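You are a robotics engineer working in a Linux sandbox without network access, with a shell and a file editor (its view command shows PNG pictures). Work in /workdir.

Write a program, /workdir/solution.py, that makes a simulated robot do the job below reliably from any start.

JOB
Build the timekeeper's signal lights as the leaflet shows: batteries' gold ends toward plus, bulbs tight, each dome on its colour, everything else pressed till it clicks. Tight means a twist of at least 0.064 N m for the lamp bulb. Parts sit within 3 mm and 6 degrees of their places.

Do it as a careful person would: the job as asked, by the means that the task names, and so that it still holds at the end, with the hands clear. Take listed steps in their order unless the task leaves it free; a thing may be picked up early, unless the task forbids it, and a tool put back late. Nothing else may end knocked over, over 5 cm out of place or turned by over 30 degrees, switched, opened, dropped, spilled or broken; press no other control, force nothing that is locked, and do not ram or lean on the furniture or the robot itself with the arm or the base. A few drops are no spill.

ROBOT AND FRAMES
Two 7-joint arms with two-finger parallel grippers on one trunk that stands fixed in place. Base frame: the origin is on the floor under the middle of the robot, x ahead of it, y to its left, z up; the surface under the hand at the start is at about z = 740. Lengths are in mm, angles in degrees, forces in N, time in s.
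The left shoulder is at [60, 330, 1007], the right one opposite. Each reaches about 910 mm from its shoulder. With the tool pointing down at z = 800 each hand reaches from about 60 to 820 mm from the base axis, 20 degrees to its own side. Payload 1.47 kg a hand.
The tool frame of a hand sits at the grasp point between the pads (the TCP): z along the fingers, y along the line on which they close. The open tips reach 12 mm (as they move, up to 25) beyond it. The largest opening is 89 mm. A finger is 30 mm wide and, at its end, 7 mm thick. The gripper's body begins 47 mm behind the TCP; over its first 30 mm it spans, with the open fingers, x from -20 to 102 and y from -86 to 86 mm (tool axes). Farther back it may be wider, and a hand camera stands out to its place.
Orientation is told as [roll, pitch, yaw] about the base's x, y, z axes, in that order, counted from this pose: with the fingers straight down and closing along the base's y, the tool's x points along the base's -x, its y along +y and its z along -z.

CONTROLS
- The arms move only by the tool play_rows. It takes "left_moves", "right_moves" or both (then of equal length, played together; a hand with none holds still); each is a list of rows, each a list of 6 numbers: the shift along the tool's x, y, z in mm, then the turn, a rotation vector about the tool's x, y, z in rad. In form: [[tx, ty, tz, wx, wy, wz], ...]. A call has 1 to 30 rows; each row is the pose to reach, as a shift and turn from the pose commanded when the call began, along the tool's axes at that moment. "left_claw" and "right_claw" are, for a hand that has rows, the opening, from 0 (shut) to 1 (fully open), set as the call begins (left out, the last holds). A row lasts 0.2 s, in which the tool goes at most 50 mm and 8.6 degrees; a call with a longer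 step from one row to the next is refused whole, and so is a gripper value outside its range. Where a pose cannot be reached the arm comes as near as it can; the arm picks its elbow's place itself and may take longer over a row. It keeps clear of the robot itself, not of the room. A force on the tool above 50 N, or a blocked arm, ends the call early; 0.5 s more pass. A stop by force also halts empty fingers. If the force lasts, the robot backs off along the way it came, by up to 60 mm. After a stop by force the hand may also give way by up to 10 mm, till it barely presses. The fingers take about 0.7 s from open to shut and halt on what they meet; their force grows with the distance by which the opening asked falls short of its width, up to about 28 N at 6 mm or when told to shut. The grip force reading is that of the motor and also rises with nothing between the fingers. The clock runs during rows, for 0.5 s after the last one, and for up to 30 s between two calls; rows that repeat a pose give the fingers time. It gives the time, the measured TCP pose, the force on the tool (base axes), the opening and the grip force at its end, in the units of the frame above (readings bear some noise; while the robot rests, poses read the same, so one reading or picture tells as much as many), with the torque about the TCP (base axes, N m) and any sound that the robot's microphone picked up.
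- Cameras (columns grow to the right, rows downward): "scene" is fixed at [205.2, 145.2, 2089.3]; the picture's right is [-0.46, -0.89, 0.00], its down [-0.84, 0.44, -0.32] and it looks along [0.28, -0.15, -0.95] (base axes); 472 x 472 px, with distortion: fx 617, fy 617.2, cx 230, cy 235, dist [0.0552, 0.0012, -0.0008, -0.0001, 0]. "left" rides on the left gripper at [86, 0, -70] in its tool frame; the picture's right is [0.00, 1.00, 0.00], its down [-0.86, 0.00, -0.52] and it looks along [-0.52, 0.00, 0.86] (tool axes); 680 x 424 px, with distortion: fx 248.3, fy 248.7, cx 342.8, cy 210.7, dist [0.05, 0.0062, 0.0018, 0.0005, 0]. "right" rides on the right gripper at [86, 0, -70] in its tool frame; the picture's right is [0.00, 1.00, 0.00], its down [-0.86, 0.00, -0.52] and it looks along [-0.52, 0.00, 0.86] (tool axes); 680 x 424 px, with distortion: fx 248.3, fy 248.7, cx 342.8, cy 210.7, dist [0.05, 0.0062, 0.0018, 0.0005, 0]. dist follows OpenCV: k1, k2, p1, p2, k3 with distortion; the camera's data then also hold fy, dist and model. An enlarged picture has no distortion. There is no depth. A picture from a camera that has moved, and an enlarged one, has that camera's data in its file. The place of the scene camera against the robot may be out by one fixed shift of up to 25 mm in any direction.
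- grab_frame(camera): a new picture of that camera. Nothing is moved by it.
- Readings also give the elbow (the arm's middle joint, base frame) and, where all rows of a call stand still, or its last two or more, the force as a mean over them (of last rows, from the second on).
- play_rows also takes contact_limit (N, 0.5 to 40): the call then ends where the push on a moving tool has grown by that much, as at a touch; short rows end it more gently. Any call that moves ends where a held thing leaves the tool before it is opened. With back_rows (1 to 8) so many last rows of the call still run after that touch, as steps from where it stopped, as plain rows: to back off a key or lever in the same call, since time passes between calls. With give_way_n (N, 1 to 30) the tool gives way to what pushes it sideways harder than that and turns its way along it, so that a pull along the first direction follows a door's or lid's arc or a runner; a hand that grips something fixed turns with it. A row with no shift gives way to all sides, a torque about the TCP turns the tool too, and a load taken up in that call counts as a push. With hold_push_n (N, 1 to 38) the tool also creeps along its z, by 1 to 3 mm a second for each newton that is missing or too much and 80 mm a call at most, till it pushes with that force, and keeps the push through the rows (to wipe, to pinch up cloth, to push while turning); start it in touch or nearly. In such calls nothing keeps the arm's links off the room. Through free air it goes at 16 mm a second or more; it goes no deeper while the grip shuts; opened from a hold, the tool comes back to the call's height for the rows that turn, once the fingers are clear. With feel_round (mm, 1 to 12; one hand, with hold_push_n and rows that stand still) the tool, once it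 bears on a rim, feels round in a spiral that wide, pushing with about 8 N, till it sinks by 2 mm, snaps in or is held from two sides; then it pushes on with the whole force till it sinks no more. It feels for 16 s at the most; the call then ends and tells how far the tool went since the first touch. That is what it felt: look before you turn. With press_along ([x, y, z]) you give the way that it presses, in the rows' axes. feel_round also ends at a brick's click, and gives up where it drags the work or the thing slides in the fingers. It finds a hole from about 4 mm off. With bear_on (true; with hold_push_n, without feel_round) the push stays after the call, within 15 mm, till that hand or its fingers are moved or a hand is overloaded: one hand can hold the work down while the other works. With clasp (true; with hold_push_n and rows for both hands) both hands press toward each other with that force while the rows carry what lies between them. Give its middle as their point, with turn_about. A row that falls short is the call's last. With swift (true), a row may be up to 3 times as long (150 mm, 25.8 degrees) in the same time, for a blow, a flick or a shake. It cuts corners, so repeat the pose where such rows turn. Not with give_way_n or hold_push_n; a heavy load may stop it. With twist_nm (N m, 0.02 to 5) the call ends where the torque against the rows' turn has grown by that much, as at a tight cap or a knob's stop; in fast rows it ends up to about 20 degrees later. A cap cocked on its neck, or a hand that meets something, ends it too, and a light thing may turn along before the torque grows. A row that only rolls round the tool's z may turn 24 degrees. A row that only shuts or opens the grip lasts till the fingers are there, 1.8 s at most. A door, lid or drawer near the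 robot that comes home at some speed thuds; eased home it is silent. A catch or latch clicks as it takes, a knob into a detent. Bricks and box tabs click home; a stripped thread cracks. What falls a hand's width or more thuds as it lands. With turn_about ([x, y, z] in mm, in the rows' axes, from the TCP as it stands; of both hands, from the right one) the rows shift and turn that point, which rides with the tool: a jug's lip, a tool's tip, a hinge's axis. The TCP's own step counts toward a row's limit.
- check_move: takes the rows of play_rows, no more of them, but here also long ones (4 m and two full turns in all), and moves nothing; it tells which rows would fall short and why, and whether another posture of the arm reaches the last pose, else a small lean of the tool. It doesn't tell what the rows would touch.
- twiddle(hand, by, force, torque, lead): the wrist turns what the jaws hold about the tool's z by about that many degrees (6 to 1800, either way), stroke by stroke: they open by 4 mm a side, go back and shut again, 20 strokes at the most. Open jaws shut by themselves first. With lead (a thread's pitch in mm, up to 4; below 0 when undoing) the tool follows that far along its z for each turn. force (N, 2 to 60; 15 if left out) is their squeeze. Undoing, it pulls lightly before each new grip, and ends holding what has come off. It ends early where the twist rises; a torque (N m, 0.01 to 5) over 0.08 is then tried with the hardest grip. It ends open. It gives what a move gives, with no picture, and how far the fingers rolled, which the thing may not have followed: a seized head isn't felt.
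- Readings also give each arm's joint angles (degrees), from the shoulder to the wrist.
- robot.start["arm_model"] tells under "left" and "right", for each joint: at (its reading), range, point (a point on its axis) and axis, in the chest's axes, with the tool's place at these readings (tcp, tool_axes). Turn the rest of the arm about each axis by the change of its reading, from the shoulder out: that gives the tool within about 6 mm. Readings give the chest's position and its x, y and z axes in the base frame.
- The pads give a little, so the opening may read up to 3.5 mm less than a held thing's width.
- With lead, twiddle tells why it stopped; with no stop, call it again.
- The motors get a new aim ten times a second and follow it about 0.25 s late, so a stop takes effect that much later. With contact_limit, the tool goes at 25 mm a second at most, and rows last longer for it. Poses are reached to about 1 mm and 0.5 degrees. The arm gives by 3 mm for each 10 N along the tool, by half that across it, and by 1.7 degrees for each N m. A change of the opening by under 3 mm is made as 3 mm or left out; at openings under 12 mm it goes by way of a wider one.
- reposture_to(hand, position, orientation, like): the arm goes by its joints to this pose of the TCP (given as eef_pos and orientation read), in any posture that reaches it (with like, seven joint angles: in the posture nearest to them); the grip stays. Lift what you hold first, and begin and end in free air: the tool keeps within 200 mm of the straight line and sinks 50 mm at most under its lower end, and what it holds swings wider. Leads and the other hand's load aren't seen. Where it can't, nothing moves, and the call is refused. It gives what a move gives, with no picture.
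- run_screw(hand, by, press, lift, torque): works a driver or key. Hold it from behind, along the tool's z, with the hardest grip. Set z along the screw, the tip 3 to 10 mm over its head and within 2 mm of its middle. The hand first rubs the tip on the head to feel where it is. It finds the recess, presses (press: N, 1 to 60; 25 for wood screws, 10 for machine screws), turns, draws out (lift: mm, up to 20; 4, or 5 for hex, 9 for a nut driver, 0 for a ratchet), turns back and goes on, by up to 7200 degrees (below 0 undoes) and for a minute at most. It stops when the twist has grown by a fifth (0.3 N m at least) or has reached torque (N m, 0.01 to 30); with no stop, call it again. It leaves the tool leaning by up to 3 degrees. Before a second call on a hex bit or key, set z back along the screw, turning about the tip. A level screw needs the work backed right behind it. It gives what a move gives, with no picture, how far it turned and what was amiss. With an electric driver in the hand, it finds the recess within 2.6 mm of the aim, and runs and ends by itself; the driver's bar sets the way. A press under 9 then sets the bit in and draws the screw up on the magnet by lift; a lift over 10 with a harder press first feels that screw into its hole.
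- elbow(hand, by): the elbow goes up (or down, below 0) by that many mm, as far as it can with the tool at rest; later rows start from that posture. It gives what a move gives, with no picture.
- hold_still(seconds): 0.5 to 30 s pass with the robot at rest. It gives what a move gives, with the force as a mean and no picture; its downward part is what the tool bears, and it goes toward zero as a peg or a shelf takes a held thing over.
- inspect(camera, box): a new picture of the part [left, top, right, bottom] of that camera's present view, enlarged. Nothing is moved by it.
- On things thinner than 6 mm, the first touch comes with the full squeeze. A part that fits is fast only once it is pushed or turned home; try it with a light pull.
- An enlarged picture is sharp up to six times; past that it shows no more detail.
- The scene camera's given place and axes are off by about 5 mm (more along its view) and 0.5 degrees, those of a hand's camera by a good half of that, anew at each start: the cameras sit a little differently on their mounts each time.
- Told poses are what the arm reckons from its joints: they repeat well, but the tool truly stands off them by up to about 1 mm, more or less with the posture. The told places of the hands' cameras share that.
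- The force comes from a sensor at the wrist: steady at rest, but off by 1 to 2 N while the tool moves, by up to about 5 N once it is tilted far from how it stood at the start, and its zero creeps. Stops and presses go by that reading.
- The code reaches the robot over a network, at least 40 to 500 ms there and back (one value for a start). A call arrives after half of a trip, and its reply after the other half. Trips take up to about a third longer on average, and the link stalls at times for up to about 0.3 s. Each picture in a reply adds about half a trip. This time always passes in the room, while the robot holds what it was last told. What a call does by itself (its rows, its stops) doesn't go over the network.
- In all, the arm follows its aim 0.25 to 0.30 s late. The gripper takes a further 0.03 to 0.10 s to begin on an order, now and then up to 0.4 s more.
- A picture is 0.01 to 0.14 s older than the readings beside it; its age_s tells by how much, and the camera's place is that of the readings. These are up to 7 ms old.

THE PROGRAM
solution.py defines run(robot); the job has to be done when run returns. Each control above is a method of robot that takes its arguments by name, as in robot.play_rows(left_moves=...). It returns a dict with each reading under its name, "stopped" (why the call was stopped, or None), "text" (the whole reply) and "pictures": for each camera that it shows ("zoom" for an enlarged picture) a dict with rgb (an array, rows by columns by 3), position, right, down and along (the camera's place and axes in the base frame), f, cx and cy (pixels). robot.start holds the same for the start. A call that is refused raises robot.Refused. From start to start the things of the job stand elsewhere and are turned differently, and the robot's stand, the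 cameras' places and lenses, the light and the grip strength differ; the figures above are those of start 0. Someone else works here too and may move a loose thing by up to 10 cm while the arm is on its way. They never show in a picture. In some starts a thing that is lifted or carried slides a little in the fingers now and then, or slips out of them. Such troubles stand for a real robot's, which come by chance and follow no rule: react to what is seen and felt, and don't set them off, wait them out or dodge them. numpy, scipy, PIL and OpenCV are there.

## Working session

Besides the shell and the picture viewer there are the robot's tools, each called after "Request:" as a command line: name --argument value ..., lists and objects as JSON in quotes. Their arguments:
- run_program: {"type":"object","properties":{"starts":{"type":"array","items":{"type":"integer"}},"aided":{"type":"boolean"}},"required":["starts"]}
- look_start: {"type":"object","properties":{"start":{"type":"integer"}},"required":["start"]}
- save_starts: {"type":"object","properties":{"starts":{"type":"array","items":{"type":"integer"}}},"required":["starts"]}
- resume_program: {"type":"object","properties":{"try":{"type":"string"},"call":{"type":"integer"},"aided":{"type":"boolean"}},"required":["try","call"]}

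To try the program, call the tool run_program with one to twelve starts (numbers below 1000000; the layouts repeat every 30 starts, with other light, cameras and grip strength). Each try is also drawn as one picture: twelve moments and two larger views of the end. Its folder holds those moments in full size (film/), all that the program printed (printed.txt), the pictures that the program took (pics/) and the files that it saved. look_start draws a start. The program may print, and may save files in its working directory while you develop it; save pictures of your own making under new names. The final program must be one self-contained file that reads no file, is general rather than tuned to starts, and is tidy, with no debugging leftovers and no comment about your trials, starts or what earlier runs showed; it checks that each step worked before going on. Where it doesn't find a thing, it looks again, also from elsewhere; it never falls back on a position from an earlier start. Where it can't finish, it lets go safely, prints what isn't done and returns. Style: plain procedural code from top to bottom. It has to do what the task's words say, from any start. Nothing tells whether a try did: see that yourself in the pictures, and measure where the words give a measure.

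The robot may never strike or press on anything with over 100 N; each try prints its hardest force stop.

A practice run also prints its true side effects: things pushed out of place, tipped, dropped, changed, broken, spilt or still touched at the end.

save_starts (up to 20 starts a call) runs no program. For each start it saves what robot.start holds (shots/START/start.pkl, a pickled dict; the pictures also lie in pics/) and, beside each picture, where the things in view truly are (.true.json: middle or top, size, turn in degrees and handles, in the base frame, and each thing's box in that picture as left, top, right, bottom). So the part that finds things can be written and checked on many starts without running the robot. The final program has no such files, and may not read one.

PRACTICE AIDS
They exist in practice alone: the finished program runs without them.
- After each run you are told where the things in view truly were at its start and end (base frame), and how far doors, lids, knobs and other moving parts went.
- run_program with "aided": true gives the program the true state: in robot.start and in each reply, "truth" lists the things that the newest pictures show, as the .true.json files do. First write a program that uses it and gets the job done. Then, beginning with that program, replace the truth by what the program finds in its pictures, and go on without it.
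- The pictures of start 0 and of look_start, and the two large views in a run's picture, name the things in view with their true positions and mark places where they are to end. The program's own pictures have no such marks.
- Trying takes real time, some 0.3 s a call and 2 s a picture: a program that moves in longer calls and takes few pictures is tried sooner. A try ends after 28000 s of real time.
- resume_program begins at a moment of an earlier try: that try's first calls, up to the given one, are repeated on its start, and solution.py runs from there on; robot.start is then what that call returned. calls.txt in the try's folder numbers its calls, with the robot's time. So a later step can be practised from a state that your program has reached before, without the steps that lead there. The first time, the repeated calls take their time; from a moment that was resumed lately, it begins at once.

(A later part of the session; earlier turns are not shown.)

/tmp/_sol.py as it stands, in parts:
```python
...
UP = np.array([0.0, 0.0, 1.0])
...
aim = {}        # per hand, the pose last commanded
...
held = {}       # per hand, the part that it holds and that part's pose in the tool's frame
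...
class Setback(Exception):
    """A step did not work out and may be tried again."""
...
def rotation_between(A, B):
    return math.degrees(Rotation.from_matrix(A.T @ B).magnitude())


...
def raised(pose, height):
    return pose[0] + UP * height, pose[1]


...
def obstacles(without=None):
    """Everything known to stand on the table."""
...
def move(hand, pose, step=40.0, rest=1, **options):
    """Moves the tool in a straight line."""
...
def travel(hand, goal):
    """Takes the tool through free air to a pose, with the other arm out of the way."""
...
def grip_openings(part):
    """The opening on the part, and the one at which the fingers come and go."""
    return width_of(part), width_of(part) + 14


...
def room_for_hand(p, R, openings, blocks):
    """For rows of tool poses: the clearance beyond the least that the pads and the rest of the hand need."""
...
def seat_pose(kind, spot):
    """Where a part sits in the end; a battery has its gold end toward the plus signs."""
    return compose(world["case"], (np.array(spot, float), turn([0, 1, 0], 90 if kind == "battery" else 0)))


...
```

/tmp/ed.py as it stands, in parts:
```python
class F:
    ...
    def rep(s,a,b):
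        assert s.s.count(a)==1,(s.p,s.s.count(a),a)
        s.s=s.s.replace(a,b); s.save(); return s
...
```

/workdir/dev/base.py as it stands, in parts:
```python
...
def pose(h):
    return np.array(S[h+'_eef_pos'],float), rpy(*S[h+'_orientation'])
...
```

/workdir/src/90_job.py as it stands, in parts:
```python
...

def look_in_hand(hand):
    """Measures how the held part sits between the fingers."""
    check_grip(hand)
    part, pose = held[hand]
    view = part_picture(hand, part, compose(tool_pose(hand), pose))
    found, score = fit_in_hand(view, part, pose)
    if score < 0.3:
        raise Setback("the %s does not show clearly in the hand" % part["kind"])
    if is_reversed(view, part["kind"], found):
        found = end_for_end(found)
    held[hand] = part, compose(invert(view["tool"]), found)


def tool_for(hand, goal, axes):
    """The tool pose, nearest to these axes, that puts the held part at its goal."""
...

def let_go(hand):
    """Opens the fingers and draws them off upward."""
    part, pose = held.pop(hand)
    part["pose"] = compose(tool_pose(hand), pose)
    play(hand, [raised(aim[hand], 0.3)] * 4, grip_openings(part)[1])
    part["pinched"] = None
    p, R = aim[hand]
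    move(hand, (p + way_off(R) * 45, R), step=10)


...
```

```bash
cd /workdir; cp -r src dev/src_ctx9; python3 - <<'EOF'
exec(open('/workdir/dev/ed.py').read())
f = F('src/90_job.py')
f.rep('''def let_go(hand):
    """Opens''', '''def measured_tool_for(hand, goal, axes):
    """The same after a look at the held part, provided that the hand still fits there."""
    look_in_hand(hand)
    part, (p, R) = held[hand][0], tool_for(hand, goal, axes)
    room = room_for_hand(p[None] + UP, R[None], grip_openings(part)[:1], obstacles())[0]
    if room < -2.5 or rotation_between(R, axes) > 45:
        raise Setback("the %s sits too badly in the fingers" % part["kind"])
    return p, R


def let_go(hand):
    """Opens''')
f.rep('''    look_in_hand(hand)
    move(hand, raised(tool_for(hand, goal, axes), 10), step=10)
    move(hand, raised(tool_for(hand, goal, axes), -4), step=1.2, contact_limit=4)
''', '''    pose = measured_tool_for(hand, goal, axes)
    if rotation_between(pose[1], aim[hand][1]) > 10:
        travel(hand, raised(pose, 40))
    move(hand, raised(pose, 10), step=10)
    move(hand, raised(pose, -4), step=1.2, contact_limit=4)
''')
f.rep('''        look_in_hand(hand)
        p, R = tool_for(hand, seat_pose(kind, spot), axes)
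        if (room_for_hand(p[None] + UP, R[None], grip_openings(held[hand][0])[:1], obstacles())[0] < -2.5
                or rotation_between(R, axes) > 45):
            raise Setback("the %s sits too badly in the fingers" % kind)
''', '''        p, R = measured_tool_for(hand, seat_pose(kind, spot), axes)
''')
EOF
cat dev/ed.py; diff -r src dev/src_ctx9; cat src/75_fallen.py
```

```text
class F:
    def __init__(s,p): s.p='/workdir/'+p; s.s=open(s.p).read()
    def rep(s,a,b):
        assert s.s.count(a)==1,(s.p,s.s.count(a),a)
        s.s=s.s.replace(a,b); s.save(); return s
    def cut(s,a,b,new):
        assert s.s.count(a)==1,(s.p,s.s.count(a),a)
        i=s.s.index(a); j=s.s.index(b,i+1) if b else len(s.s); s.s=s.s[:i]+new+s.s[j:]; s.save(); return s
    def save(s): open(s.p,'w').write(s.s)
diff -r src/90_job.py dev/src_ctx9/90_job.py
311,320d310
< def measured_tool_for(hand, goal, axes):
<     """The same after a look at the held part, provided that the hand still fits there."""
<     look_in_hand(hand)
<     part, (p, R) = held[hand][0], tool_for(hand, goal, axes)
<     room = room_for_hand(p[None] + UP, R[None], grip_openings(part)[:1], obstacles())[0]
<     if room < -2.5 or rotation_between(R, axes) > 45:
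<         raise Setback("the %s sits too badly in the fingers" % part["kind"])
<     return p, R
< 
< 
334,338c324,326
<     pose = measured_tool_for(hand, goal, axes)
<     if rotation_between(pose[1], aim[hand][1]) > 10:
<         travel(hand, raised(pose, 40))
<     move(hand, raised(pose, 10), step=10)
<     move(hand, raised(pose, -4), step=1.2, contact_limit=4)
---
>     look_in_hand(hand)
>     move(hand, raised(tool_for(hand, goal, axes), 10), step=10)
>     move(hand, raised(tool_for(hand, goal, axes), -4), step=1.2, contact_limit=4)
372c360,364
<         p, R = measured_tool_for(hand, seat_pose(kind, spot), axes)
---
>         look_in_hand(hand)
>         p, R = tool_for(hand, seat_pose(kind, spot), axes)
>         if (room_for_hand(p[None] + UP, R[None], grip_openings(held[hand][0])[:1], obstacles())[0] < -2.5
>                 or rotation_between(R, axes) > 45):
>             raise Setback("the %s sits too badly in the fingers" % kind)


# ---------------------------------------------------------------- finding a part that fell on the case

KNOWN_EDGE = 0.3    # what an edge counts for that is hidden or belongs to something else
LEAST_MATCH = {"battery": 0.58, "cover": 0.54, "cap": 0.7, "reflector": 0.68, "bulb": 0.54, "dome": 0.5}


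def is_on_case(part):
    return is_over_case(part["pose"][0], 60) and body_points(part["kind"], part["pose"])[:, 2].min() > TABLE + 12


def per_mm_on_deck(view):
    return view["f"] / (view["pose"][0][2] - DECK)


def accounted_for(view):
    """1 where a picture shows the fingers or an edge of the case's fittings or of a seated part, else 0."""
    fittings = (((DECK + 2, 10), (DECK + 20, 10)), ((DECK + 5, 22.5),), ((DECK, 27.5),), ((DECK, 31.7),))
    known = [(world["case"], [lathe(*profile) + [x, y, 0]]) for x, y in SOCKETS.values() for profile in fittings]
    known += [(part["pose"], body) for part in world["parts"] if part["seat"] for body in telling_edges(part["kind"])]
    mask, width = 1 - unhidden(view), np.ones((int(2 * per_mm_on_deck(view)) | 1,) * 2)
    for pose, body in known:
        mask = np.maximum(mask, cv2.morphologyEx(silhouette(view, pose, body), cv2.MORPH_GRADIENT, width))
    return mask


def edge_maps(view, colour, reach):
    """For sixteen directions in a picture: how clearly a thing of that colour ends that way, within that many mm."""
    down, across = np.gradient(cv2.GaussianBlur(view["rgb"].astype(np.float32), (0, 0), 0.8), axis=(0, 1))
    like_down, like_across = np.gradient(cv2.GaussianBlur(likeness(view, colour), (0, 0), 2))
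    spread, known, maps = int(2 * reach * per_mm_on_deck(view)) | 1, accounted_for(view), []
    for x, y, _ in turn(UP, np.arange(16) * 22.5)[:, :, 0].tolist():
        sharp = np.linalg.norm(across * x + down * y, axis=2) - 2 * np.linalg.norm(down * x - across * y, axis=2)
        ends = ramp(-(like_across * x + like_down * y), 0, 0.2) + (0.7 if colour == "metal" else 0.4)
        edges = np.where(known, KNOWN_EDGE, np.minimum(ends, 1) * ramp(sharp, 0.5, 5))
        maps.append(cv2.GaussianBlur(cv2.dilate(edges, np.ones((spread, spread))), (0, 0), spread / 5))
    return np.array(maps)


def all_leans(kind):
    """Axes for every way in which a part may lie, as far as its outline tells them apart."""
    if kind == "cover":
        return [turn(UP, heading) @ turn([0, 1, 0], pitch) @ turn([1, 0, 0], roll)
                for heading in range(0, 180, 6) for pitch in (-20, -10, 0, 10, 20) for roll in np.arange(8) * 22.5]
    return [turn(UP, heading) @ turn([0, 1, 0], tilt) for tilt in range(0, 181 if kind in ("bulb", "dome") else 91, 15)
            for heading in np.linspace(0, 360, 1 + int(23 * math.sin(math.radians(tilt))), endpoint=False)]


def likely_spots(views, kind, colour):
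    """The places over the case that best have that colour in all the pictures, in groups of near ones."""
    least, most = min(KINDS[kind]["half"]), max(KINDS[kind]["half"])
    grid = lattice(range(-148, 149, 4), range(-96, 97, 4), np.arange(least - 2, 36 + min(most, 2 * least), 4) + DECK)
    spots, likely = place(world["case"], grid), 1
    for view in views:
        like = likeness(view, "metal" if colour == "white" else colour) * unhidden(view) + (1 - unhidden(view)) / 2
        like = cv2.GaussianBlur(like, (0, 0), 0.5 * least * per_mm_on_deck(view))
        likely *= 0.1 + sample(like, project(view, spots).reshape(75, -1, 2)).ravel()
    for part in world["parts"]:
        if part["seat"] and (kind != "dome" or part["kind"] == "cover"):
            likely *= distance_to(spots, part_blocks(part)) > least - 6
    best = np.argsort(-likely)[:min(np.count_nonzero(likely), 4000 if kind == "cover" else 40000)]
    cells = (grid[best, :2] + [150, 100]) // 40 @ [10, 1]
    return [spots[best[cells == cell]] for cell in np.unique(cells)]


def telling_edges(kind):
    """The bodies whose outlines give a part away."""
    return [KINDS[kind]["body"]] + [[lathe((8, 20.2))]] * (kind == "reflector")


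def edge_match(views, maps, kind, spots, R):
    """How well the outlines of a part with these axes match the maps of edges at each of some near places."""
    middle, match = spots.mean(0), 0
    for view, edges in zip(views, maps):
        points, normals = map(np.vstack, zip(*(outline(view, (middle, R), body, 32) for body in telling_edges(kind))))
        depths = (np.vstack([middle, spots]) - view["pose"][0]) @ view["pose"][1][:, 2]
        offsets = project(view, place((middle, R), points)) - project(view, middle)
        pixels = np.round(project(view, spots)[:, None] + offsets * (depths[0] / depths[1:])[:, None, None])
        columns, rows = np.clip(pixels.astype(int), 0, np.array(edges.shape[:0:-1]) - 1).transpose(2, 0, 1)
        match = match + edges[np.round(np.angle(normals @ [1, 1j]) * 8 / np.pi).astype(int), rows, columns].mean(1)
    return match / len(views) * (spots[:, 2] + body_points(kind, (0 * middle, R))[:, 2].min() > DECK - 5)


def find_fallen(views, kind, colour):
    """Tries every pose for a part that lies anyhow on the case. Gives the best match and its pose."""
    wide, narrow = ([edge_maps(view, colour, reach) for view in views] for reach in (2.5, 1.1))
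    rough, tried, found = [], [], []
    for spots, R in itertools.product(likely_spots(views, kind, colour), all_leans(kind)):
        match = edge_match(views, wide, kind, spots, R)
        rough.append((match.max(), (spots[match.argmax()], R)))
    for _, pose in sorted(rough, key=lambda fit: -fit[0]):
        if len(tried) < 40 and sum(np.linalg.norm(other - pose[0]) < 9 for other in tried) < 6:
            tried.append(pose[0])
            pose = fit_outline(views, pose, telling_edges(kind)[-1], colour, (4, 4, 4, 7, 7, 7),
                               (4, 3, 2, 1.5, 1.2), any_edge=0.1)[0]
            found.append((edge_match(views, narrow, kind, pose[0][None], pose[1])[0], pose))
    match, pose = max(found, key=lambda fit: fit[0])
    clearest = (min if kind == "battery" else max)(views, key=lambda view: abs(facing(view, pose)))
    return match, end_for_end(pose) if is_reversed(clearest, kind, pose) else pose
```

```bash
cd /workdir; cat src/40_camera.py src/50_outline.py src/60_case.py
```

```text
# ---------------------------------------------------------------- cameras

SLANTS = (0, 12, -12, 24, 36, -24)


def corrected(view, correction):
    """The view with its camera shifted and turned on its mount (mm and degrees, in the tool's axes)."""
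    axes = view["tool"][1]
    spin = Rotation.from_rotvec(axes @ np.radians(correction[3:])).as_matrix()
    return dict(view, pose=(view["told"][0] + axes @ correction[:3], spin @ view["told"][1]))


def project(view, points):
    seen = (np.asarray(points, float) - view["pose"][0]) @ view["pose"][1]
    return seen[..., :2] / np.maximum(seen[..., 2:], 1) * view["f"] + view["centre"]


def on_level(view, pixels, height):
    """Where the rays through these pixels meet a level plane."""
    flat = (np.asarray(pixels, float) - view["centre"]) / view["f"]
    rays = np.concatenate([flat, np.ones_like(flat[..., :1])], -1) @ view["pose"][1].T
    return view["pose"][0] + rays * (height - view["pose"][0][2]) / np.minimum(rays[..., 2:], -1e-3)


def as_view(hand, picture):
    told = np.array(picture["position"], float), np.array([picture[k] for k in ("right", "down", "along")], float).T
    view = dict(hand=hand, rgb=np.asarray(picture["rgb"], np.uint8), told=told, tool=tool_pose(hand),
                opening=reading[hand + "_opening"], f=picture["f"], centre=np.array([picture["cx"], picture["cy"]]))
    return corrected(view, mount[hand])


def enlarged(hand, box):
    return as_view(hand, call("inspect", camera=hand, box=[int(x) for x in box])["pictures"]["zoom"])


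def picture_of(hand, points, margin):
    """An enlarged picture that takes in these points and a margin round them."""
    lens = link["lens"][hand]
    pitch = math.radians(CAMERA_PITCH)
    axes = np.array([[0, 1, 0], [-math.cos(pitch), 0, -math.sin(pitch)], [-math.sin(pitch), 0, math.cos(pitch)]]).T
    view = dict(pose=compose(tool_pose(hand), (CAMERA_AT, axes)), f=lens["f"], centre=np.r_[lens["cx"], lens["cy"]])
    points = np.reshape(points, (-1, 3))
    pixels = project(view, points)
    size = np.array(lens["rgb"].shape[1::-1], float)
    spread = np.ptp(pixels, axis=0) + 2 * margin * view["f"] / np.linalg.norm(points.mean(0) - view["pose"][0])
    half = size / 2 * np.clip((spread / size).max(), 0.2, 1)
    middle = np.clip((pixels.min(0) + pixels.max(0)) / 2, half, size - half)
    return enlarged(hand, np.r_[middle - half, middle + half])


def viewing_pose(target, axes, distance):
    """Where a tool with these axes has the target in the clear upper part of its picture."""
    sight = math.radians(CAMERA_PITCH - 12)
    return target - axes @ (CAMERA_AT + distance * np.array([-math.sin(sight), 0, math.cos(sight)])), axes


def go_to_view(target, hands=HANDS, distance=200.0, headings=range(0, 360, 30), slants=SLANTS, part=None):
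    """Brings a hand's camera above a place, with a free line of sight. Tells which hand."""
    trials = [(heading, slant, distance + more) for heading in headings for slant in slants for more in (0, 40, 90)]
    poses = [viewing_pose(target, tilted(heading, CAMERA_PITCH - 12 + slant), far) for heading, slant, far in trials]
    p, R = (np.array(x) for x in zip(*poses))
    sight = unit(p + R @ CAMERA_AT - target)[:, None] * np.arange(30, 160, 15)[:, None] + target
    hidden = np.maximum(22 - distance_to(sight, obstacles(part)).min(1), 0)
    wanted = np.array([abs(slant) * 0.7 + (far - distance) * 0.15 for _, slant, far in trials]) + hidden * 2
    if part and "hollow" in KINDS[part["kind"]]:
        wanted += 100 * np.maximum(0.5 - np.abs(unit(sight[:, 0] - target) @ part["pose"][1][:, 2]), 0)
    costs = []
    for hand in hands:
        joints, cost = inverse(hand, p, R)
        cost[clearance(p, R, riding_points(hand), obstacles()) < 18] = np.inf
        costs.append(cost + wanted + 0.04 * np.abs(joints - reading[hand + "_joint angles"]).sum(1)
                     + 12 * (link.get("working") not in (None, hand)))
    which, best = np.unravel_index(np.argmin(costs), np.shape(costs))
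    if not np.isfinite(costs[which][best]):
        raise Setback("no place to look from")
    travel(hands[which], poses[best])
    return hands[which]


def begin(robot):
    link.update(robot=robot, lens=robot.start["pictures"], working=None, goal=None)
    reading.update({name: value for name, value in robot.start.items() if name.startswith(HANDS)})
    for hand in HANDS:
        read_arm(hand, robot.start)
        aim[hand] = tool_pose(hand)
        mount[hand], balance[hand] = np.zeros(6), np.ones(3, np.float32)


# ---------------------------------------------------------------- colours and outlines

TABLE_GREEN = (0.795, 1.0, 0.88)
MIRRORED_EDGE = 0.15    # what an edge of any colour counts for on a part that looks like its background


def ramp(values, low, high):
    return np.clip((values - low) / (high - low), 0, 1)


def balance_colours(views):
    """Finds each camera's colour cast from the green of the table."""
    for hand in HANDS:
        pixels = np.vstack([view["rgb"][::4, ::4].reshape(-1, 3) for view in views if view["hand"] == hand]) + 1.0
        ratios = pixels / pixels[:, 1:2]
        greens = ratios[ratios[:, 0] * ratios[:, 2] < 0.87]
        if len(greens) > len(ratios) / 5:
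            gains = TABLE_GREEN / np.median(greens, 0)
            balance[hand] = np.float32(gains / gains.prod() ** (1 / 3))


def likeness(view, colour):
    """Per pixel, from 0 to 1, how much it looks like that colour."""
    if "tones" not in view:
        gains = balance[view["hand"]]
        rgb = cv2.GaussianBlur(np.minimum(view["rgb"] * gains, 255 * gains.min()), (0, 0), 0.8)
        r, g, b = np.log(rgb + 12).transpose(2, 0, 1)
        view["tones"] = dict(redness=r - g, blueness=b - g, light=(r + g + b) / 3)
    tones = view["tones"]
    if colour not in tones:
        red, blue, light = tones["redness"], tones["blueness"], tones["light"]
        rules = {
            "green": lambda: ramp(-red, 0.36, 0.56),
            "red": lambda: ramp(red, 0.12, 0.35) * ramp(red + 1.2 * blue, 0.08, 0.28),
            "amber": lambda: ramp(-red - blue, 0.12, 0.3) * ramp(red, -0.12, 0) * ramp(-blue, 0.2, 0.36),
            "red and gold": lambda: np.maximum(likeness(view, "red"), likeness(view, "amber")),
            "grey": lambda: ramp(red + blue, -0.26, -0.1) * ramp(-np.abs(red - blue), -0.3, -0.16),
            "white": lambda: likeness(view, "grey") * ramp(light, 4.2, 4.9),
            "metal": lambda: ramp(red + blue, -0.34, -0.06) * ramp(red - blue, -0.3, -0.1),
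            "blue": lambda: ramp(blue - red, 0.2, 0.3) * ramp(blue, 0.04, 0.12),
            "wood": lambda: ramp(red, 0.08, 0.16) * ramp(-blue, 0.04, 0.12) * ramp(-np.abs(red + blue), -0.26, -0.18),
            "table": lambda: ramp(-red - blue, 0.12, 0.2) * ramp(-np.abs(red + 0.24), -0.22, -0.15),
            "shade": lambda: ramp(-light, -5.6, -3.6),
            "none": lambda: 0 * light,
            "ring": lambda: ramp(np.maximum(red, 0) - blue, -0.1, 0.3),
        }
        tones[colour] = rules[colour]()
    return tones[colour]


def sample(image, pixels):
    """The image's values at these pixels, and zero outside it."""
    pixels = np.asarray(pixels, np.float32)
    grid = pixels.reshape(len(pixels), -1, 2)
    values = cv2.remap(image, grid, None, cv2.INTER_LINEAR, borderMode=cv2.BORDER_CONSTANT, borderValue=0)
    return values.reshape(pixels.shape[:-1] + image.shape[2:])


def silhouette(view, pose, pieces):
    mask = np.zeros(view["rgb"].shape[:2], np.float32)
    for piece in pieces:
        corners = np.clip(project(view, place(pose, piece)), -5000, 5000)
        cv2.fillConvexPoly(mask, cv2.convexHull(np.round(corners).astype(np.int32)), 1)
    return mask


def unhidden(view):
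    """1 where the picture shows the room, 0 where it shows the fingers or ends."""
    if "unhidden" not in view:
        mask = 1 - silhouette(view, view["tool"], hand_pieces(view["opening"])[:4])
        view["unhidden"] = cv2.erode(mask, np.ones((7, 7)), borderType=cv2.BORDER_CONSTANT, borderValue=0)
    return view["unhidden"]


def outline(view, pose, pieces, count=90):
    """Points of a body (in its own frame) that make up its outline, with their outward normals in the picture."""
    hulls, found = [], []
    for piece in pieces:
        pixels = project(view, place(pose, piece))
        order = cv2.convexHull(pixels.astype(np.float32), returnPoints=False)[:, 0]
        sides = pixels[np.roll(order, -1)] - pixels[order]
        hulls.append((piece[order], pixels[order], unit(sides[:, ::-1] * [1, -1]), np.linalg.norm(sides, axis=1)))
    spacing = sum(hull[3].sum() for hull in hulls) / count
    for hull in hulls:
        corners, _, normals, lengths = hull
        run = np.r_[0, np.cumsum(lengths)]
        at = np.arange(spacing / 2, run[-1], spacing)
        side = np.searchsorted(run, at) - 1
        share = ((at - run[side]) / lengths[side])[:, None]
        points = corners[side] * (1 - share) + corners[(side + 1) % len(corners)] * share
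        pixels, free = project(view, place(pose, points)), np.ones(len(at), bool)
        for other in hulls:
            if other is not hull:
                free &= np.sum((pixels[:, None] - other[1]) * other[2], 2).max(1) > 1
        found.append((points[free], normals[side][free]))
    return [np.vstack(x) for x in zip(*found)]


def find_edges(view, pose, pieces, colour, reach, any_edge=0.04, count=90):
    """Looks across a body's outline, that many mm each way, for the edge where its colour ends.

    An edge at which that colour does not end counts by the share any_edge.
    Gives the outline's points that can be seen, their normals, the pixels of the edges,
    the edges' weights from 0 to 1, and the picture's mm per pixel.
    """
    points, normals = outline(view, pose, pieces, count)
    pixels = project(view, place(pose, points))
    scale = (place(pose, points.mean(0)) - view["pose"][0]) @ view["pose"][1][:, 2] / view["f"]
    seen = sample(unhidden(view), pixels) > 0.99
    points, normals, pixels = points[seen], normals[seen], pixels[seen]
    if not len(points) or scale <= 0:
        return points[:0], normals[:0], pixels[:0], np.zeros(0), 1.0
    wing = max(4, int(2.4 / scale))
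    last = max(3, int(2 * reach / scale))
    offsets = np.arange(-last - wing, last + wing + 1) / 2
    lines = pixels[:, None] + offsets[:, None] * normals[:, None]
    if "smooth" not in view:
        view["smooth"] = cv2.GaussianBlur(view["rgb"].astype(np.float32), (0, 0), 0.8)
    rgb, like = sample(view["smooth"], lines), sample(likeness(view, colour), lines)
    at = np.arange(wing, wing + 2 * last + 1)
    sums = np.cumsum(like, 1)
    step = (sums[:, at - 1] - sums[:, at - wing] - sums[:, at + wing] + sums[:, at + 1]) / (wing - 1)
    sharp = np.linalg.norm(rgb[:, at + 2] - rgb[:, at - 2], axis=2)
    strength = (np.clip(step, 0, 1) + any_edge) * sharp * sample(unhidden(view), lines[:, at + wing])
    best = np.argmax(np.sqrt(strength) * (1 - 0.4 * (offsets[at] * 2 / last) ** 2), 1)
    near = (np.abs(at - wing - best[:, None]) <= 3) * strength ** 2 + 1e-9
    shift = (near * offsets[at]).sum(1) / near.sum(1)
    weights = ramp(strength[np.arange(len(best)), best], 0.6, 4)
    return points, normals, pixels + normals * shift[:, None], weights, scale


def nudged(pose, change, axes):
    """A pose shifted along and turned about these axes, by three lengths and three angles."""
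    return pose[0] + axes @ change[:3], Rotation.from_rotvec(axes @ np.radians(change[3:])).as_matrix() @ pose[1]


def fit_outline(views, pose, pieces, colour, freedom, reaches=(6, 4, 2.5, 1.5, 1.2), axes=np.eye(3), any_edge=0.04):
    """Moves a body, by about its freedom in six ways, till its outline lies on the edges in the pictures.

    Gives its pose, the share of the visible outline that lies on edges, and the share that is visible.
    """
    change, freedom = np.zeros(6), np.array(freedom, float)
    for reach in reaches:
        now = nudged(pose, change, axes)
        rows, misses, weights = [], [], []
        for view in views:
            points, normals, edges, weight, scale = find_edges(view, now, pieces, colour, reach, any_edge)
            along = [np.sum((edges - project(view, place(nudged(pose, change + step, axes), points))) * normals, 1)
                     for step in np.vstack([np.zeros(6), np.eye(6) * 0.1])]
            misses.append(along[0] * scale)
            rows.append((along[0] - along[1:]).T * scale * 10)
            weights.append(weight)
        J, miss, weight = np.vstack(rows), np.concatenate(misses), np.concatenate(weights)
        if len(miss) < 8:
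            return pose, 0.0, 0.0
        step = np.zeros(6)
        for _ in range(4):
            trust = 2 * weight / (1 + ((miss - J @ step) / (reach * 0.3)) ** 2) ** 2
            step = np.linalg.solve(J.T @ (J * trust[:, None]) + np.diag(freedom ** -2),
                                   J.T @ (trust * miss) - change * freedom ** -2)
        change += step
    on_edge = weight * ramp(-np.abs(miss - J @ step), -0.6 - scale * 0.8, -0.3 - scale * 0.4)
    whole = sum(len(outline(view, now, pieces)[0]) for view in views)
    return nudged(pose, change, axes), on_edge.mean(), len(miss) / whole


def facing(view, pose):
    """From 1, where a body's top faces the camera, to -1, where its underside does."""
    return unit(view["pose"][0] - pose[0]) @ pose[1][:, 2]


def outlines_of(kind, view, pose):
    """A part shows by its whole body or, where its walls take on the table's colour, by one face."""
    body, toward = KINDS[kind]["body"], unit(view["pose"][0] - pose[0]) @ pose[1]
    axis = np.abs(pose[1][2]).argmax() if kind == "cover" else 2
    if kind not in ("cover", "reflector") or abs(toward[axis]) < 0.4:
        return [body]
    face = [body[0][body[0][:, axis] * np.sign(toward[axis]) > KINDS[kind]["half"][axis] - 0.5]]
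    return [face] if kind == "reflector" and abs(toward[2] * pose[1][2, 2]) > 0.7 else [body, face]


def fit_part(views, part, pose, freedom, **options):
    """Fits a part by whichever of its outlines shows best."""
    if not part["seat"] and (part["kind"] == "reflector" or is_on_case(part)):
        options.setdefault("any_edge", MIRRORED_EDGE)
    return max((fit_outline(views, pose, pieces, part["colour"], freedom, **options)
                for pieces in outlines_of(part["kind"], views[-1], pose)), key=lambda fit: fit[1])


# ---------------------------------------------------------------- finding the case

RINGS = [lathe((DECK, 31.7)) + [x, y, 0] for x, y in SOCKETS.values()]
CHART = np.stack(np.meshgrid(np.arange(150.0, 1050, 2), np.arange(-700.0, 700, 2), indexing="ij"), -1)


def charted(view, image, height):
    """A picture's values on a level plane over the table, in cells of 2 mm."""
    pixels = project(view, np.dstack([CHART, np.full(CHART.shape[:2], height)]))
    return sample(image * unhidden(view), pixels)


def ring_kernel(inner, outer):
    radius = np.hypot(*np.mgrid[-40:41:2, -40:41:2])
    band = ((radius >= inner) & (radius <= outer)).astype(np.float32)
    return band / band.sum()


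def find_case(views):
    """The case's rough pose, from where its three coloured rings line up; None if they do nowhere."""
    kernel = ring_kernel(27.5, 32) - ring_kernel(13, 24) * 0.7 - ring_kernel(35, 39) * 0.7
    scores = {colour: np.max([cv2.filter2D(charted(view, likeness(view, colour), DECK), -1, kernel)
                              for view in views], 0) for colour in SOCKETS}
    best = 0.6, None
    for yaw in range(0, 360, 2):
        axes, total = turn(UP, yaw), 0
        for colour, (x, y) in SOCKETS.items():
            shift = np.round(axes[:2, :2] @ [x, y] / 2).astype(int)
            total = total + np.roll(scores[colour], -shift, (0, 1))
        if total.max() > best[0]:
            best = total.max(), (np.r_[CHART[np.unravel_index(total.argmax(), total.shape)], 0], axes)
    return best[1]


def fit_case(views, pose, reaches=(4, 2.5, 1.5, 1.2)):
    return fit_outline(views, pose, RINGS, "ring", (20, 20, 0.01, 0.001, 0.001, 5), reaches)


def calibrate(views):
    """Corrects the places of the hands' cameras so that all these views agree on the rings."""
    sightings = []
    for view in views:
        pose = fit_outline([view], world["case"], RINGS, "ring", (20, 20, 5, 0.001, 0.001, 5), (9, 6, 4, 2.5, 1.5))[0]
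        sightings.append((view,) + find_edges(view, pose, RINGS, "ring", 1.2, count=150))

    def unpack(x):
        return nudged(world["case"], np.r_[x[:2], 0, 0, 0, x[2]], np.eye(3)), dict(zip(HANDS, x[4:16].reshape(2, 6)))

    def misses(x):
        case, mounts = unpack(x)
        rows = [x[4:16] / np.tile([3, 3, 3, 0.35, 0.35, 0.35], 2), x[3:4] / 0.3, x[16:] / 0.3]
        for (view, points, normals, edges, weights, scale), slack in zip(sightings, x[16:].reshape(-1, 3)):
            pixels = project(corrected(view, mounts[view["hand"]]), place(case, points) + slack)
            miss = np.sum((edges - pixels) * normals, 1) * scale - x[3]
            rows.append(weights * np.arctan(miss / 1.5) * 4)
        return np.concatenate(rows)

    fit = least_squares(misses, np.zeros(16 + 3 * len(views)), loss="soft_l1", f_scale=2)
    world["case"], mounts = unpack(fit.x)
    mount.update(mounts)
    return fit
```

```bash
cd /workdir; cat src/70_find.py
```

```text
# ---------------------------------------------------------------- finding the parts

ON_TABLE = (20, 20, 0.3, 0.3, 0.3, 20)
PROPPED = (20, 20, 4, 6, 6, 20)


def resting(spot, heading, rest):
    """The pose of a part that rests with its top leaning toward a heading."""
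    return np.r_[spot[:2], TABLE + rest[2]], turn(UP, heading) @ turn([0, 1, 0], rest[0]) @ turn(UP, rest[1])


def headings_of(kind, rest, step):
    """The headings that make a difference to a resting part."""
    return range(0, 360 if rest[0] % 180 else 180 if kind == "cover" else 1, step)


def is_over_case(spot, margin=0.0):
    return bool((np.abs(place(invert(world["case"]), spot)[:2]) < np.array([130, 78]) + margin).all())


def end_for_end(pose):
    return pose[0], pose[1] @ turn([1, 0, 0], 180)


def near_rim(view, pose):
    """A reflector's rim on the camera's side; that of its underside is a little narrower."""
    return [lathe((8, 20.5) if facing(view, pose) > 0 else (-8, 19.5))]


def fit_rim(view, pose):
    return fit_outline([view], pose, near_rim(view, pose), "metal", ON_TABLE, (2.5, 1.5, 1.2))


def hollow_shows(view, kind, pose):
    """The share of the hollow's edge that the picture shows where it would be with that pose."""
    colour, any_edge = ("none", 0.09) if kind == "reflector" else ("shade", 0.0)
    _, on_edge, seen = fit_outline([view], pose, [KINDS[kind]["hollow"]], colour, (0.6,) * 6, (1.3, 1.1),
                                   any_edge=any_edge)
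    return on_edge if seen > 0.6 else np.nan


def is_reversed(view, kind, pose):
    """Whether the picture shows that a part's ends are the other way round."""
    toward = facing(view, pose)
    if kind == "battery":
        golden = likeness(view, "amber") - likeness(view, "red")
        top, bottom = (sample(golden, project(view, place(pose, lathe((end * 17, 9), (end * 20, 9))))).mean()
                       for end in (1, -1))
        return top * (toward > -0.8) < bottom * (toward < 0.8)
    if kind == "reflector" and abs(toward) > 0.975:
        return fit_rim(view, end_for_end(pose))[1] > fit_rim(view, pose)[1] + 0.2
    if "hollow" not in KINDS[kind] or abs(toward) < 0.35:
        return False
    return hollow_shows(view, kind, end_for_end(pose)) > 0.42 if toward > 0 else hollow_shows(view, kind, pose) < 0.22


def blobs_of(view, colour):
    """The patches of that colour, with their glints and holes filled, whole and parted at their necks.

    Gives for each its mask, and a mask of where the picture can speak against a part that makes the patch.
    """
    pale, per_mm = colour in ("white", "grey"), view["f"] / (view["pose"][0][2] - TABLE)
    mask = likeness(view, colour) > (0.8 if pale else 0.5)
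    if colour == "white":
        mask |= (likeness(view, "grey") > 0.35) & (likeness(view, "table") < 0.2)     # white in the shade
    mask = (mask * unhidden(view)).astype(np.uint8)
    glint = int((3 if pale else 6) * per_mm) | 1
    mask = cv2.morphologyEx(mask, cv2.MORPH_OPEN, np.ones((3, 3)))
    mask = cv2.morphologyEx(mask, cv2.MORPH_CLOSE, cv2.getStructuringElement(cv2.MORPH_ELLIPSE, (glint, glint)))
    for contour in cv2.findContours(mask, cv2.RETR_EXTERNAL, cv2.CHAIN_APPROX_SIMPLE)[0]:
        if cv2.contourArea(contour) < 150:
            continue
        blob = cv2.drawContours(np.zeros_like(mask), [contour], -1, 1, -1)
        yield blob.astype(np.float32), unhidden(view)
        depth = cv2.distanceTransform(blob, cv2.DIST_L2, 5) / per_mm
        owners = max((cv2.distanceTransformWithLabels((depth < neck).astype(np.uint8), cv2.DIST_L2, 5)[1]
                      for neck in (10, 12.5, 15, 18)), key=np.max)
        for owner in range(1, owners.max() + 1) if owners.max() > 1 else ():
            yield (blob * (owners == owner)).astype(np.float32), unhidden(view) * (blob * (owners != owner) == 0)


def overlap(shape, blob):
    common = float(np.vdot(shape, blob))
    return common / (shape.sum() + blob.sum() - common)


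def middle_of(mask):
    moments = cv2.moments(mask)
    return np.array([moments["m10"], moments["m01"]]) / max(moments["m00"], 1)


def body_points(kind, pose):
    return place(pose, np.vstack(KINDS[kind]["body"]))


def is_beside_something(kind, pose, margin=4):
    """Whether a part is so near to something else that it may be propped up by it."""
    others = [other for other in obstacles() if np.linalg.norm(other[0] - pose[0]) > 20]
    return distance_to(pose[0][None], others, 0)[0] < max(KINDS[kind]["half"]) + margin


def explain_blob(view, blob, telling, kind, colour):
    """The resting part that best accounts for a patch: its score and its pose."""
    def scored(pose, pieces, freedom):
        pose, on_edge, seen = fit_outline([view], pose, pieces, colour, freedom)
        return on_edge * overlap(silhouette(view, pose, pieces) * telling, blob) * ramp(seen, 0.4, 0.9), pose, pieces

    best, middle = (0.0, None, None), middle_of(blob)
    for rest in KINDS[kind]["rests"] + KINDS[kind].get("propped", []):
        rough = resting(on_level(view, middle, TABLE + rest[2]), 0, rest)
        if rest not in KINDS[kind]["rests"] and not is_beside_something(kind, rough, 20):
            continue
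        for pieces in outlines_of(kind, view, rough):
            spot = on_level(view, middle, place(rough, np.vstack(pieces).mean(0))[2])
            if not 0.4 < silhouette(view, resting(spot, 0, rest), pieces).sum() / blob.sum() < 2.2:
                continue
            guesses = []
            for heading in headings_of(kind, rest, 12):
                p, R = resting(spot, heading, rest)
                p += spot - on_level(view, middle_of(silhouette(view, (p, R), pieces) * telling), spot[2])
                guesses.append((overlap(silhouette(view, (p, R), pieces) * telling, blob), heading, (p, R)))
            for share, _, pose in sorted(guesses, reverse=True)[:3]:
                if share > 0.5:
                    score, *fit = scored(pose, pieces, ON_TABLE)
                    score *= 1 if rest is KINDS[kind]["rests"][0] else 0.9
                    best = max(best, (score, *fit), key=lambda fit: fit[0])
    score, pose, pieces = best
    if 0.1 < score < 0.6 and is_beside_something(kind, pose):
        better, propped, _ = scored(pose, pieces, PROPPED)
        if better > score + 0.15 and body_points(kind, propped)[:, 2].min() > TABLE - 3:
            score, pose = better - 0.15, propped
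    return score, end_for_end(pose) if score >= 0.3 and is_reversed(view, kind, pose) else pose


def find_reflectors(view):
    """Reflectors mirror the table, so they are found by their round rims. Gives scores and poses."""
    likeness(view, "metal")
    tones, height = view["tones"], TABLE + 16
    field, usable = 0, cv2.erode(charted(view, 1.0, height), np.ones((3, 3))) > 0.99
    for tone, enough in ((tones["light"], 0.05), (tones["redness"] + tones["blueness"], 0.03)):
        slope = np.gradient(charted(view, cv2.GaussianBlur(tone, (0, 0), view["f"] / 500), height))
        slope = slope[0] + 1j * slope[1]
        field = field + slope ** 2 / (np.abs(slope) ** 2 + enough ** 2) * usable / 2
    across, along = np.mgrid[-40:41:2, -40:41:2]
    kernel = ring_kernel(19, 22) * np.exp(2j * np.arctan2(along, across))
    score = cv2.filter2D(field.real, -1, kernel.real) + cv2.filter2D(field.imag, -1, kernel.imag)
    found = []
    for cell in np.argwhere((score == cv2.dilate(score, np.ones((15, 15)))) & (score > 0.14)):
        upright = resting(CHART[tuple(cell)], 0, (0, 0, 8))
        pose, on_edge, seen = max(fit_rim(view, upright), fit_rim(view, end_for_end(upright)),
                                  key=lambda fit: fit[1] - 0.2 * (fit[0][1][2, 2] < 0))
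        floor = project(view, pose[0] + lathe((-8, 2), (-8, 5), (-8, 8)))
        wall = project(view, pose[0] + lathe((2, 15), (5, 17)))
        painted = sum(sample(likeness(view, colour), pixels).mean()
                      for colour, pixels in (("red and gold", floor), ("wood", floor), ("green", wall), ("blue", wall)))
        found.append((on_edge * seen * ramp(-painted, -0.6, -0.2) * ramp(score[tuple(cell)], 0, 0.3), pose))
    return [fit for fit in found if fit[0] > 0.48]


def tipped_guesses(view, field, middle):
    """For every lean of a reflector: how well its edges can match a field of edges near a pixel, and its pose then."""
    body = KINDS["reflector"]["body"]
    per_mm = view["f"] / (view["pose"][0][2] - TABLE - 20)
    shifts = lattice(range(-12, 13), range(-12, 13), [0])[:, :2] * per_mm
    for tilt in (10, 25, 38, 51, 64, 77, 90):
        rest = tilt, 0, 20.5 * math.sin(math.radians(tilt)) + 8 * math.cos(math.radians(tilt))
        for heading in range(0, 360, 15 if tilt > 30 else 45):
            pose = resting(on_level(view, middle, TABLE + rest[2]), heading, rest)
            outlines = [outline(view, pose, pieces, 32) for pieces in (body, near_rim(view, pose))]
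            points, normals = map(np.vstack, zip(*outlines))
            doubled = (normals @ [1, 1j]) ** 2
            seen = sample(field, project(view, place(pose, points)) + shifts[:, None])
            match = seen[..., 0] @ doubled.real + seen[..., 1] @ doubled.imag
            yield match.max() / len(points), (on_level(view, middle + shifts[match.argmax()], pose[0][2]), pose[1])


def find_tipped_reflectors(view, flat_ones):
    """Reflectors that lean or stand on their rims, found near grey patches by their edges. Gives scores and poses."""
    body, found = KINDS["reflector"]["body"], []
    down, across = np.gradient(cv2.GaussianBlur(view["rgb"].astype(np.float32), (0, 0), 1), axis=(0, 1))
    field = np.dstack([(across ** 2 - down ** 2).sum(2), (2 * across * down).sum(2)])
    field /= (across ** 2 + down ** 2).sum(2, keepdims=True) + 9
    field = cv2.GaussianBlur(field, (0, 0), 0.6 * view["f"] / (view["pose"][0][2] - TABLE))
    for blob, _ in blobs_of(view, "grey"):
        spot = on_level(view, middle_of(blob), TABLE + 16)
        if (any(score > 0.85 and np.linalg.norm(pose[0] - spot) < 25 for score, pose in flat_ones)
                or not 0.2 < blob.sum() / max(silhouette(view, (spot, np.eye(3)), body).sum(), 1) < 1.2):
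            continue
        fits = []
        for _, pose in sorted(tipped_guesses(view, field, middle_of(blob)), key=lambda guess: -guess[0])[:5]:
            pose, on_edge, seen = fit_outline([view], pose, body, "metal", (4, 4, 2, 3, 3, 5), (3, 2, 1.5, 1.2),
                                              any_edge=MIRRORED_EDGE)
            _, on_rim, _ = fit_outline([view], pose, near_rim(view, pose), "none", (0.5,) * 6, (1.3,), any_edge=0.2)
            within = np.vdot(silhouette(view, pose, body), blob) / blob.sum()
            fits.append((on_edge * on_rim * ramp(within, 0.7, 0.95) * ramp(seen, 0.4, 0.9), pose))
        score, pose = max(fits, key=lambda fit: fit[0])
        if abs(pose[1][2, 2]) < 0.95:
            found.append((score, end_for_end(pose) if is_reversed(view, "reflector", pose) else pose))
    return found


def sight(view, sorts, tipped_too=True):
    """The parts of these kinds and colours that a picture shows resting on the table, each with a score."""
    found = []
    for kind, colour in sorts:
        if kind == "reflector":
            fits = find_reflectors(view)
            fits += find_tipped_reflectors(view, fits) if tipped_too else []
        else:
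            fits = [explain_blob(view, *blob, kind, colour) for blob in blobs_of(view, colour)]
        for score, pose in fits:
            if score < 0.3 or is_over_case(pose[0]):
                continue
            shape = silhouette(view, pose, KINDS[kind]["body"])
            band = (cv2.dilate(shape, np.ones((15, 15))) - cv2.dilate(shape, np.ones((5, 5)))) * unhidden(view)
            ground = np.vdot(band, likeness(view, "table") + likeness(view, "wood")) / band.sum()
            if ground > 0.25:
                found.append(dict(kind=kind, colour=colour, pose=pose, score=score))
    return sorted(found, key=lambda part: -part["score"])


def agreed(sightings):
    """Merges sightings from several pictures, the best supported first, one for each place."""
    for part in sightings:
        part["support"] = sum(other["score"] ** 2 for other in sightings
                              if (other["kind"], other["colour"]) == (part["kind"], part["colour"])
                              and np.linalg.norm(other["pose"][0] - part["pose"][0]) < 9)
    merged = []
    for part in sorted(sightings, key=lambda part: -part["support"] - part["score"]):
        if all(np.linalg.norm((other["pose"][0] - part["pose"][0])[:2]) > 24 for other in merged):
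            merged.append(part)
    return merged


def patches(mask, close, clear):
    """Outlines in mm of the patches of a chart, with gaps and specks of these sizes taken out."""
    mask = cv2.morphologyEx(mask.astype(np.uint8), cv2.MORPH_CLOSE, np.ones((close // 2 | 1,) * 2))
    mask = cv2.morphologyEx(mask, cv2.MORPH_OPEN, np.ones((clear // 2 | 1,) * 2))
    return [CHART[contour[:, 0, 1], contour[:, 0, 0]].astype(np.float32)
            for contour in cv2.findContours(mask, cv2.RETR_EXTERNAL, cv2.CHAIN_APPROX_NONE)[0]]


def find_obstacles(views):
    """Charts the bare table and notes what else stands on it: wooden holders and cloth."""
    def share(colour, height):
        return (sum(charted(view, likeness(view, colour), height) for view in views)
                / np.maximum(sum(charted(view, 1.0, height) for view in views), 0.5))

    def standing(patch, height):
        middle, size, angle = cv2.minAreaRect(patch)
        return block((np.r_[middle, TABLE + height / 2], turn(UP, angle)), np.r_[np.add(size, 4), height] / 2)

    world["bare"] = np.max([charted(view, likeness(view, "table"), TABLE) for view in views], 0) > 0.6
    world["blocks"] = []
    for patch in patches(share("wood", TABLE + 12) > 0.4, 16, 20):
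        length = max(cv2.minAreaRect(patch)[1])
        if length < 220:
            world["blocks"].append(standing(patch, 20 if length > 145 else 10))
    for patch in patches(share("blue", TABLE + 20) > 0.4, 16, 50):
        if not is_over_case(np.r_[patch.mean(0), 0], 30) and abs(patch[:, 1].mean()) > 450:
            world["blocks"].append(standing(patch, 70))


def find_leaflet(views):
    """The leaflet leans on its stand behind the work, where a wide stretch of the table is hidden."""
    seen = np.max([charted(view, 1.0, TABLE) for view in views], 0)
    hidden = (seen > 0.9) & ~world["bare"] & (np.abs(CHART[..., 1]) < 540) & (CHART[..., 0] > 600)
    known = case_blocks() + [piece for part in world["parts"] for piece in part_blocks(part)] + world["blocks"]
    hidden &= distance_to(np.dstack([CHART, np.full(hidden.shape, TABLE + 15)]), known) > 10
    sheets = [patch for patch in patches(hidden, 10, 30) if np.ptp(patch[:, 1]) > 200]
    if sheets:
        hull = cv2.convexHull(max(sheets, key=cv2.contourArea))
        corners = cv2.approxPolyDP(hull, 7, True)[:, 0]
        ends = np.stack([corners, np.roll(corners, -1, 0)], 1)
        start, end = ends[np.argmax(ends[:, 0, 1] - ends[:, 1, 1])]
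        axes = turn(UP, heading_of(end - start) + 90) @ turn([0, 1, 0], 35)
        middle = np.r_[(start + end) / 2, TABLE] + axes @ [90, 0, 162]
        world["leaflet"] = [block((middle, axes), (94, np.linalg.norm(end - start) / 2 + 12, 166))]
```

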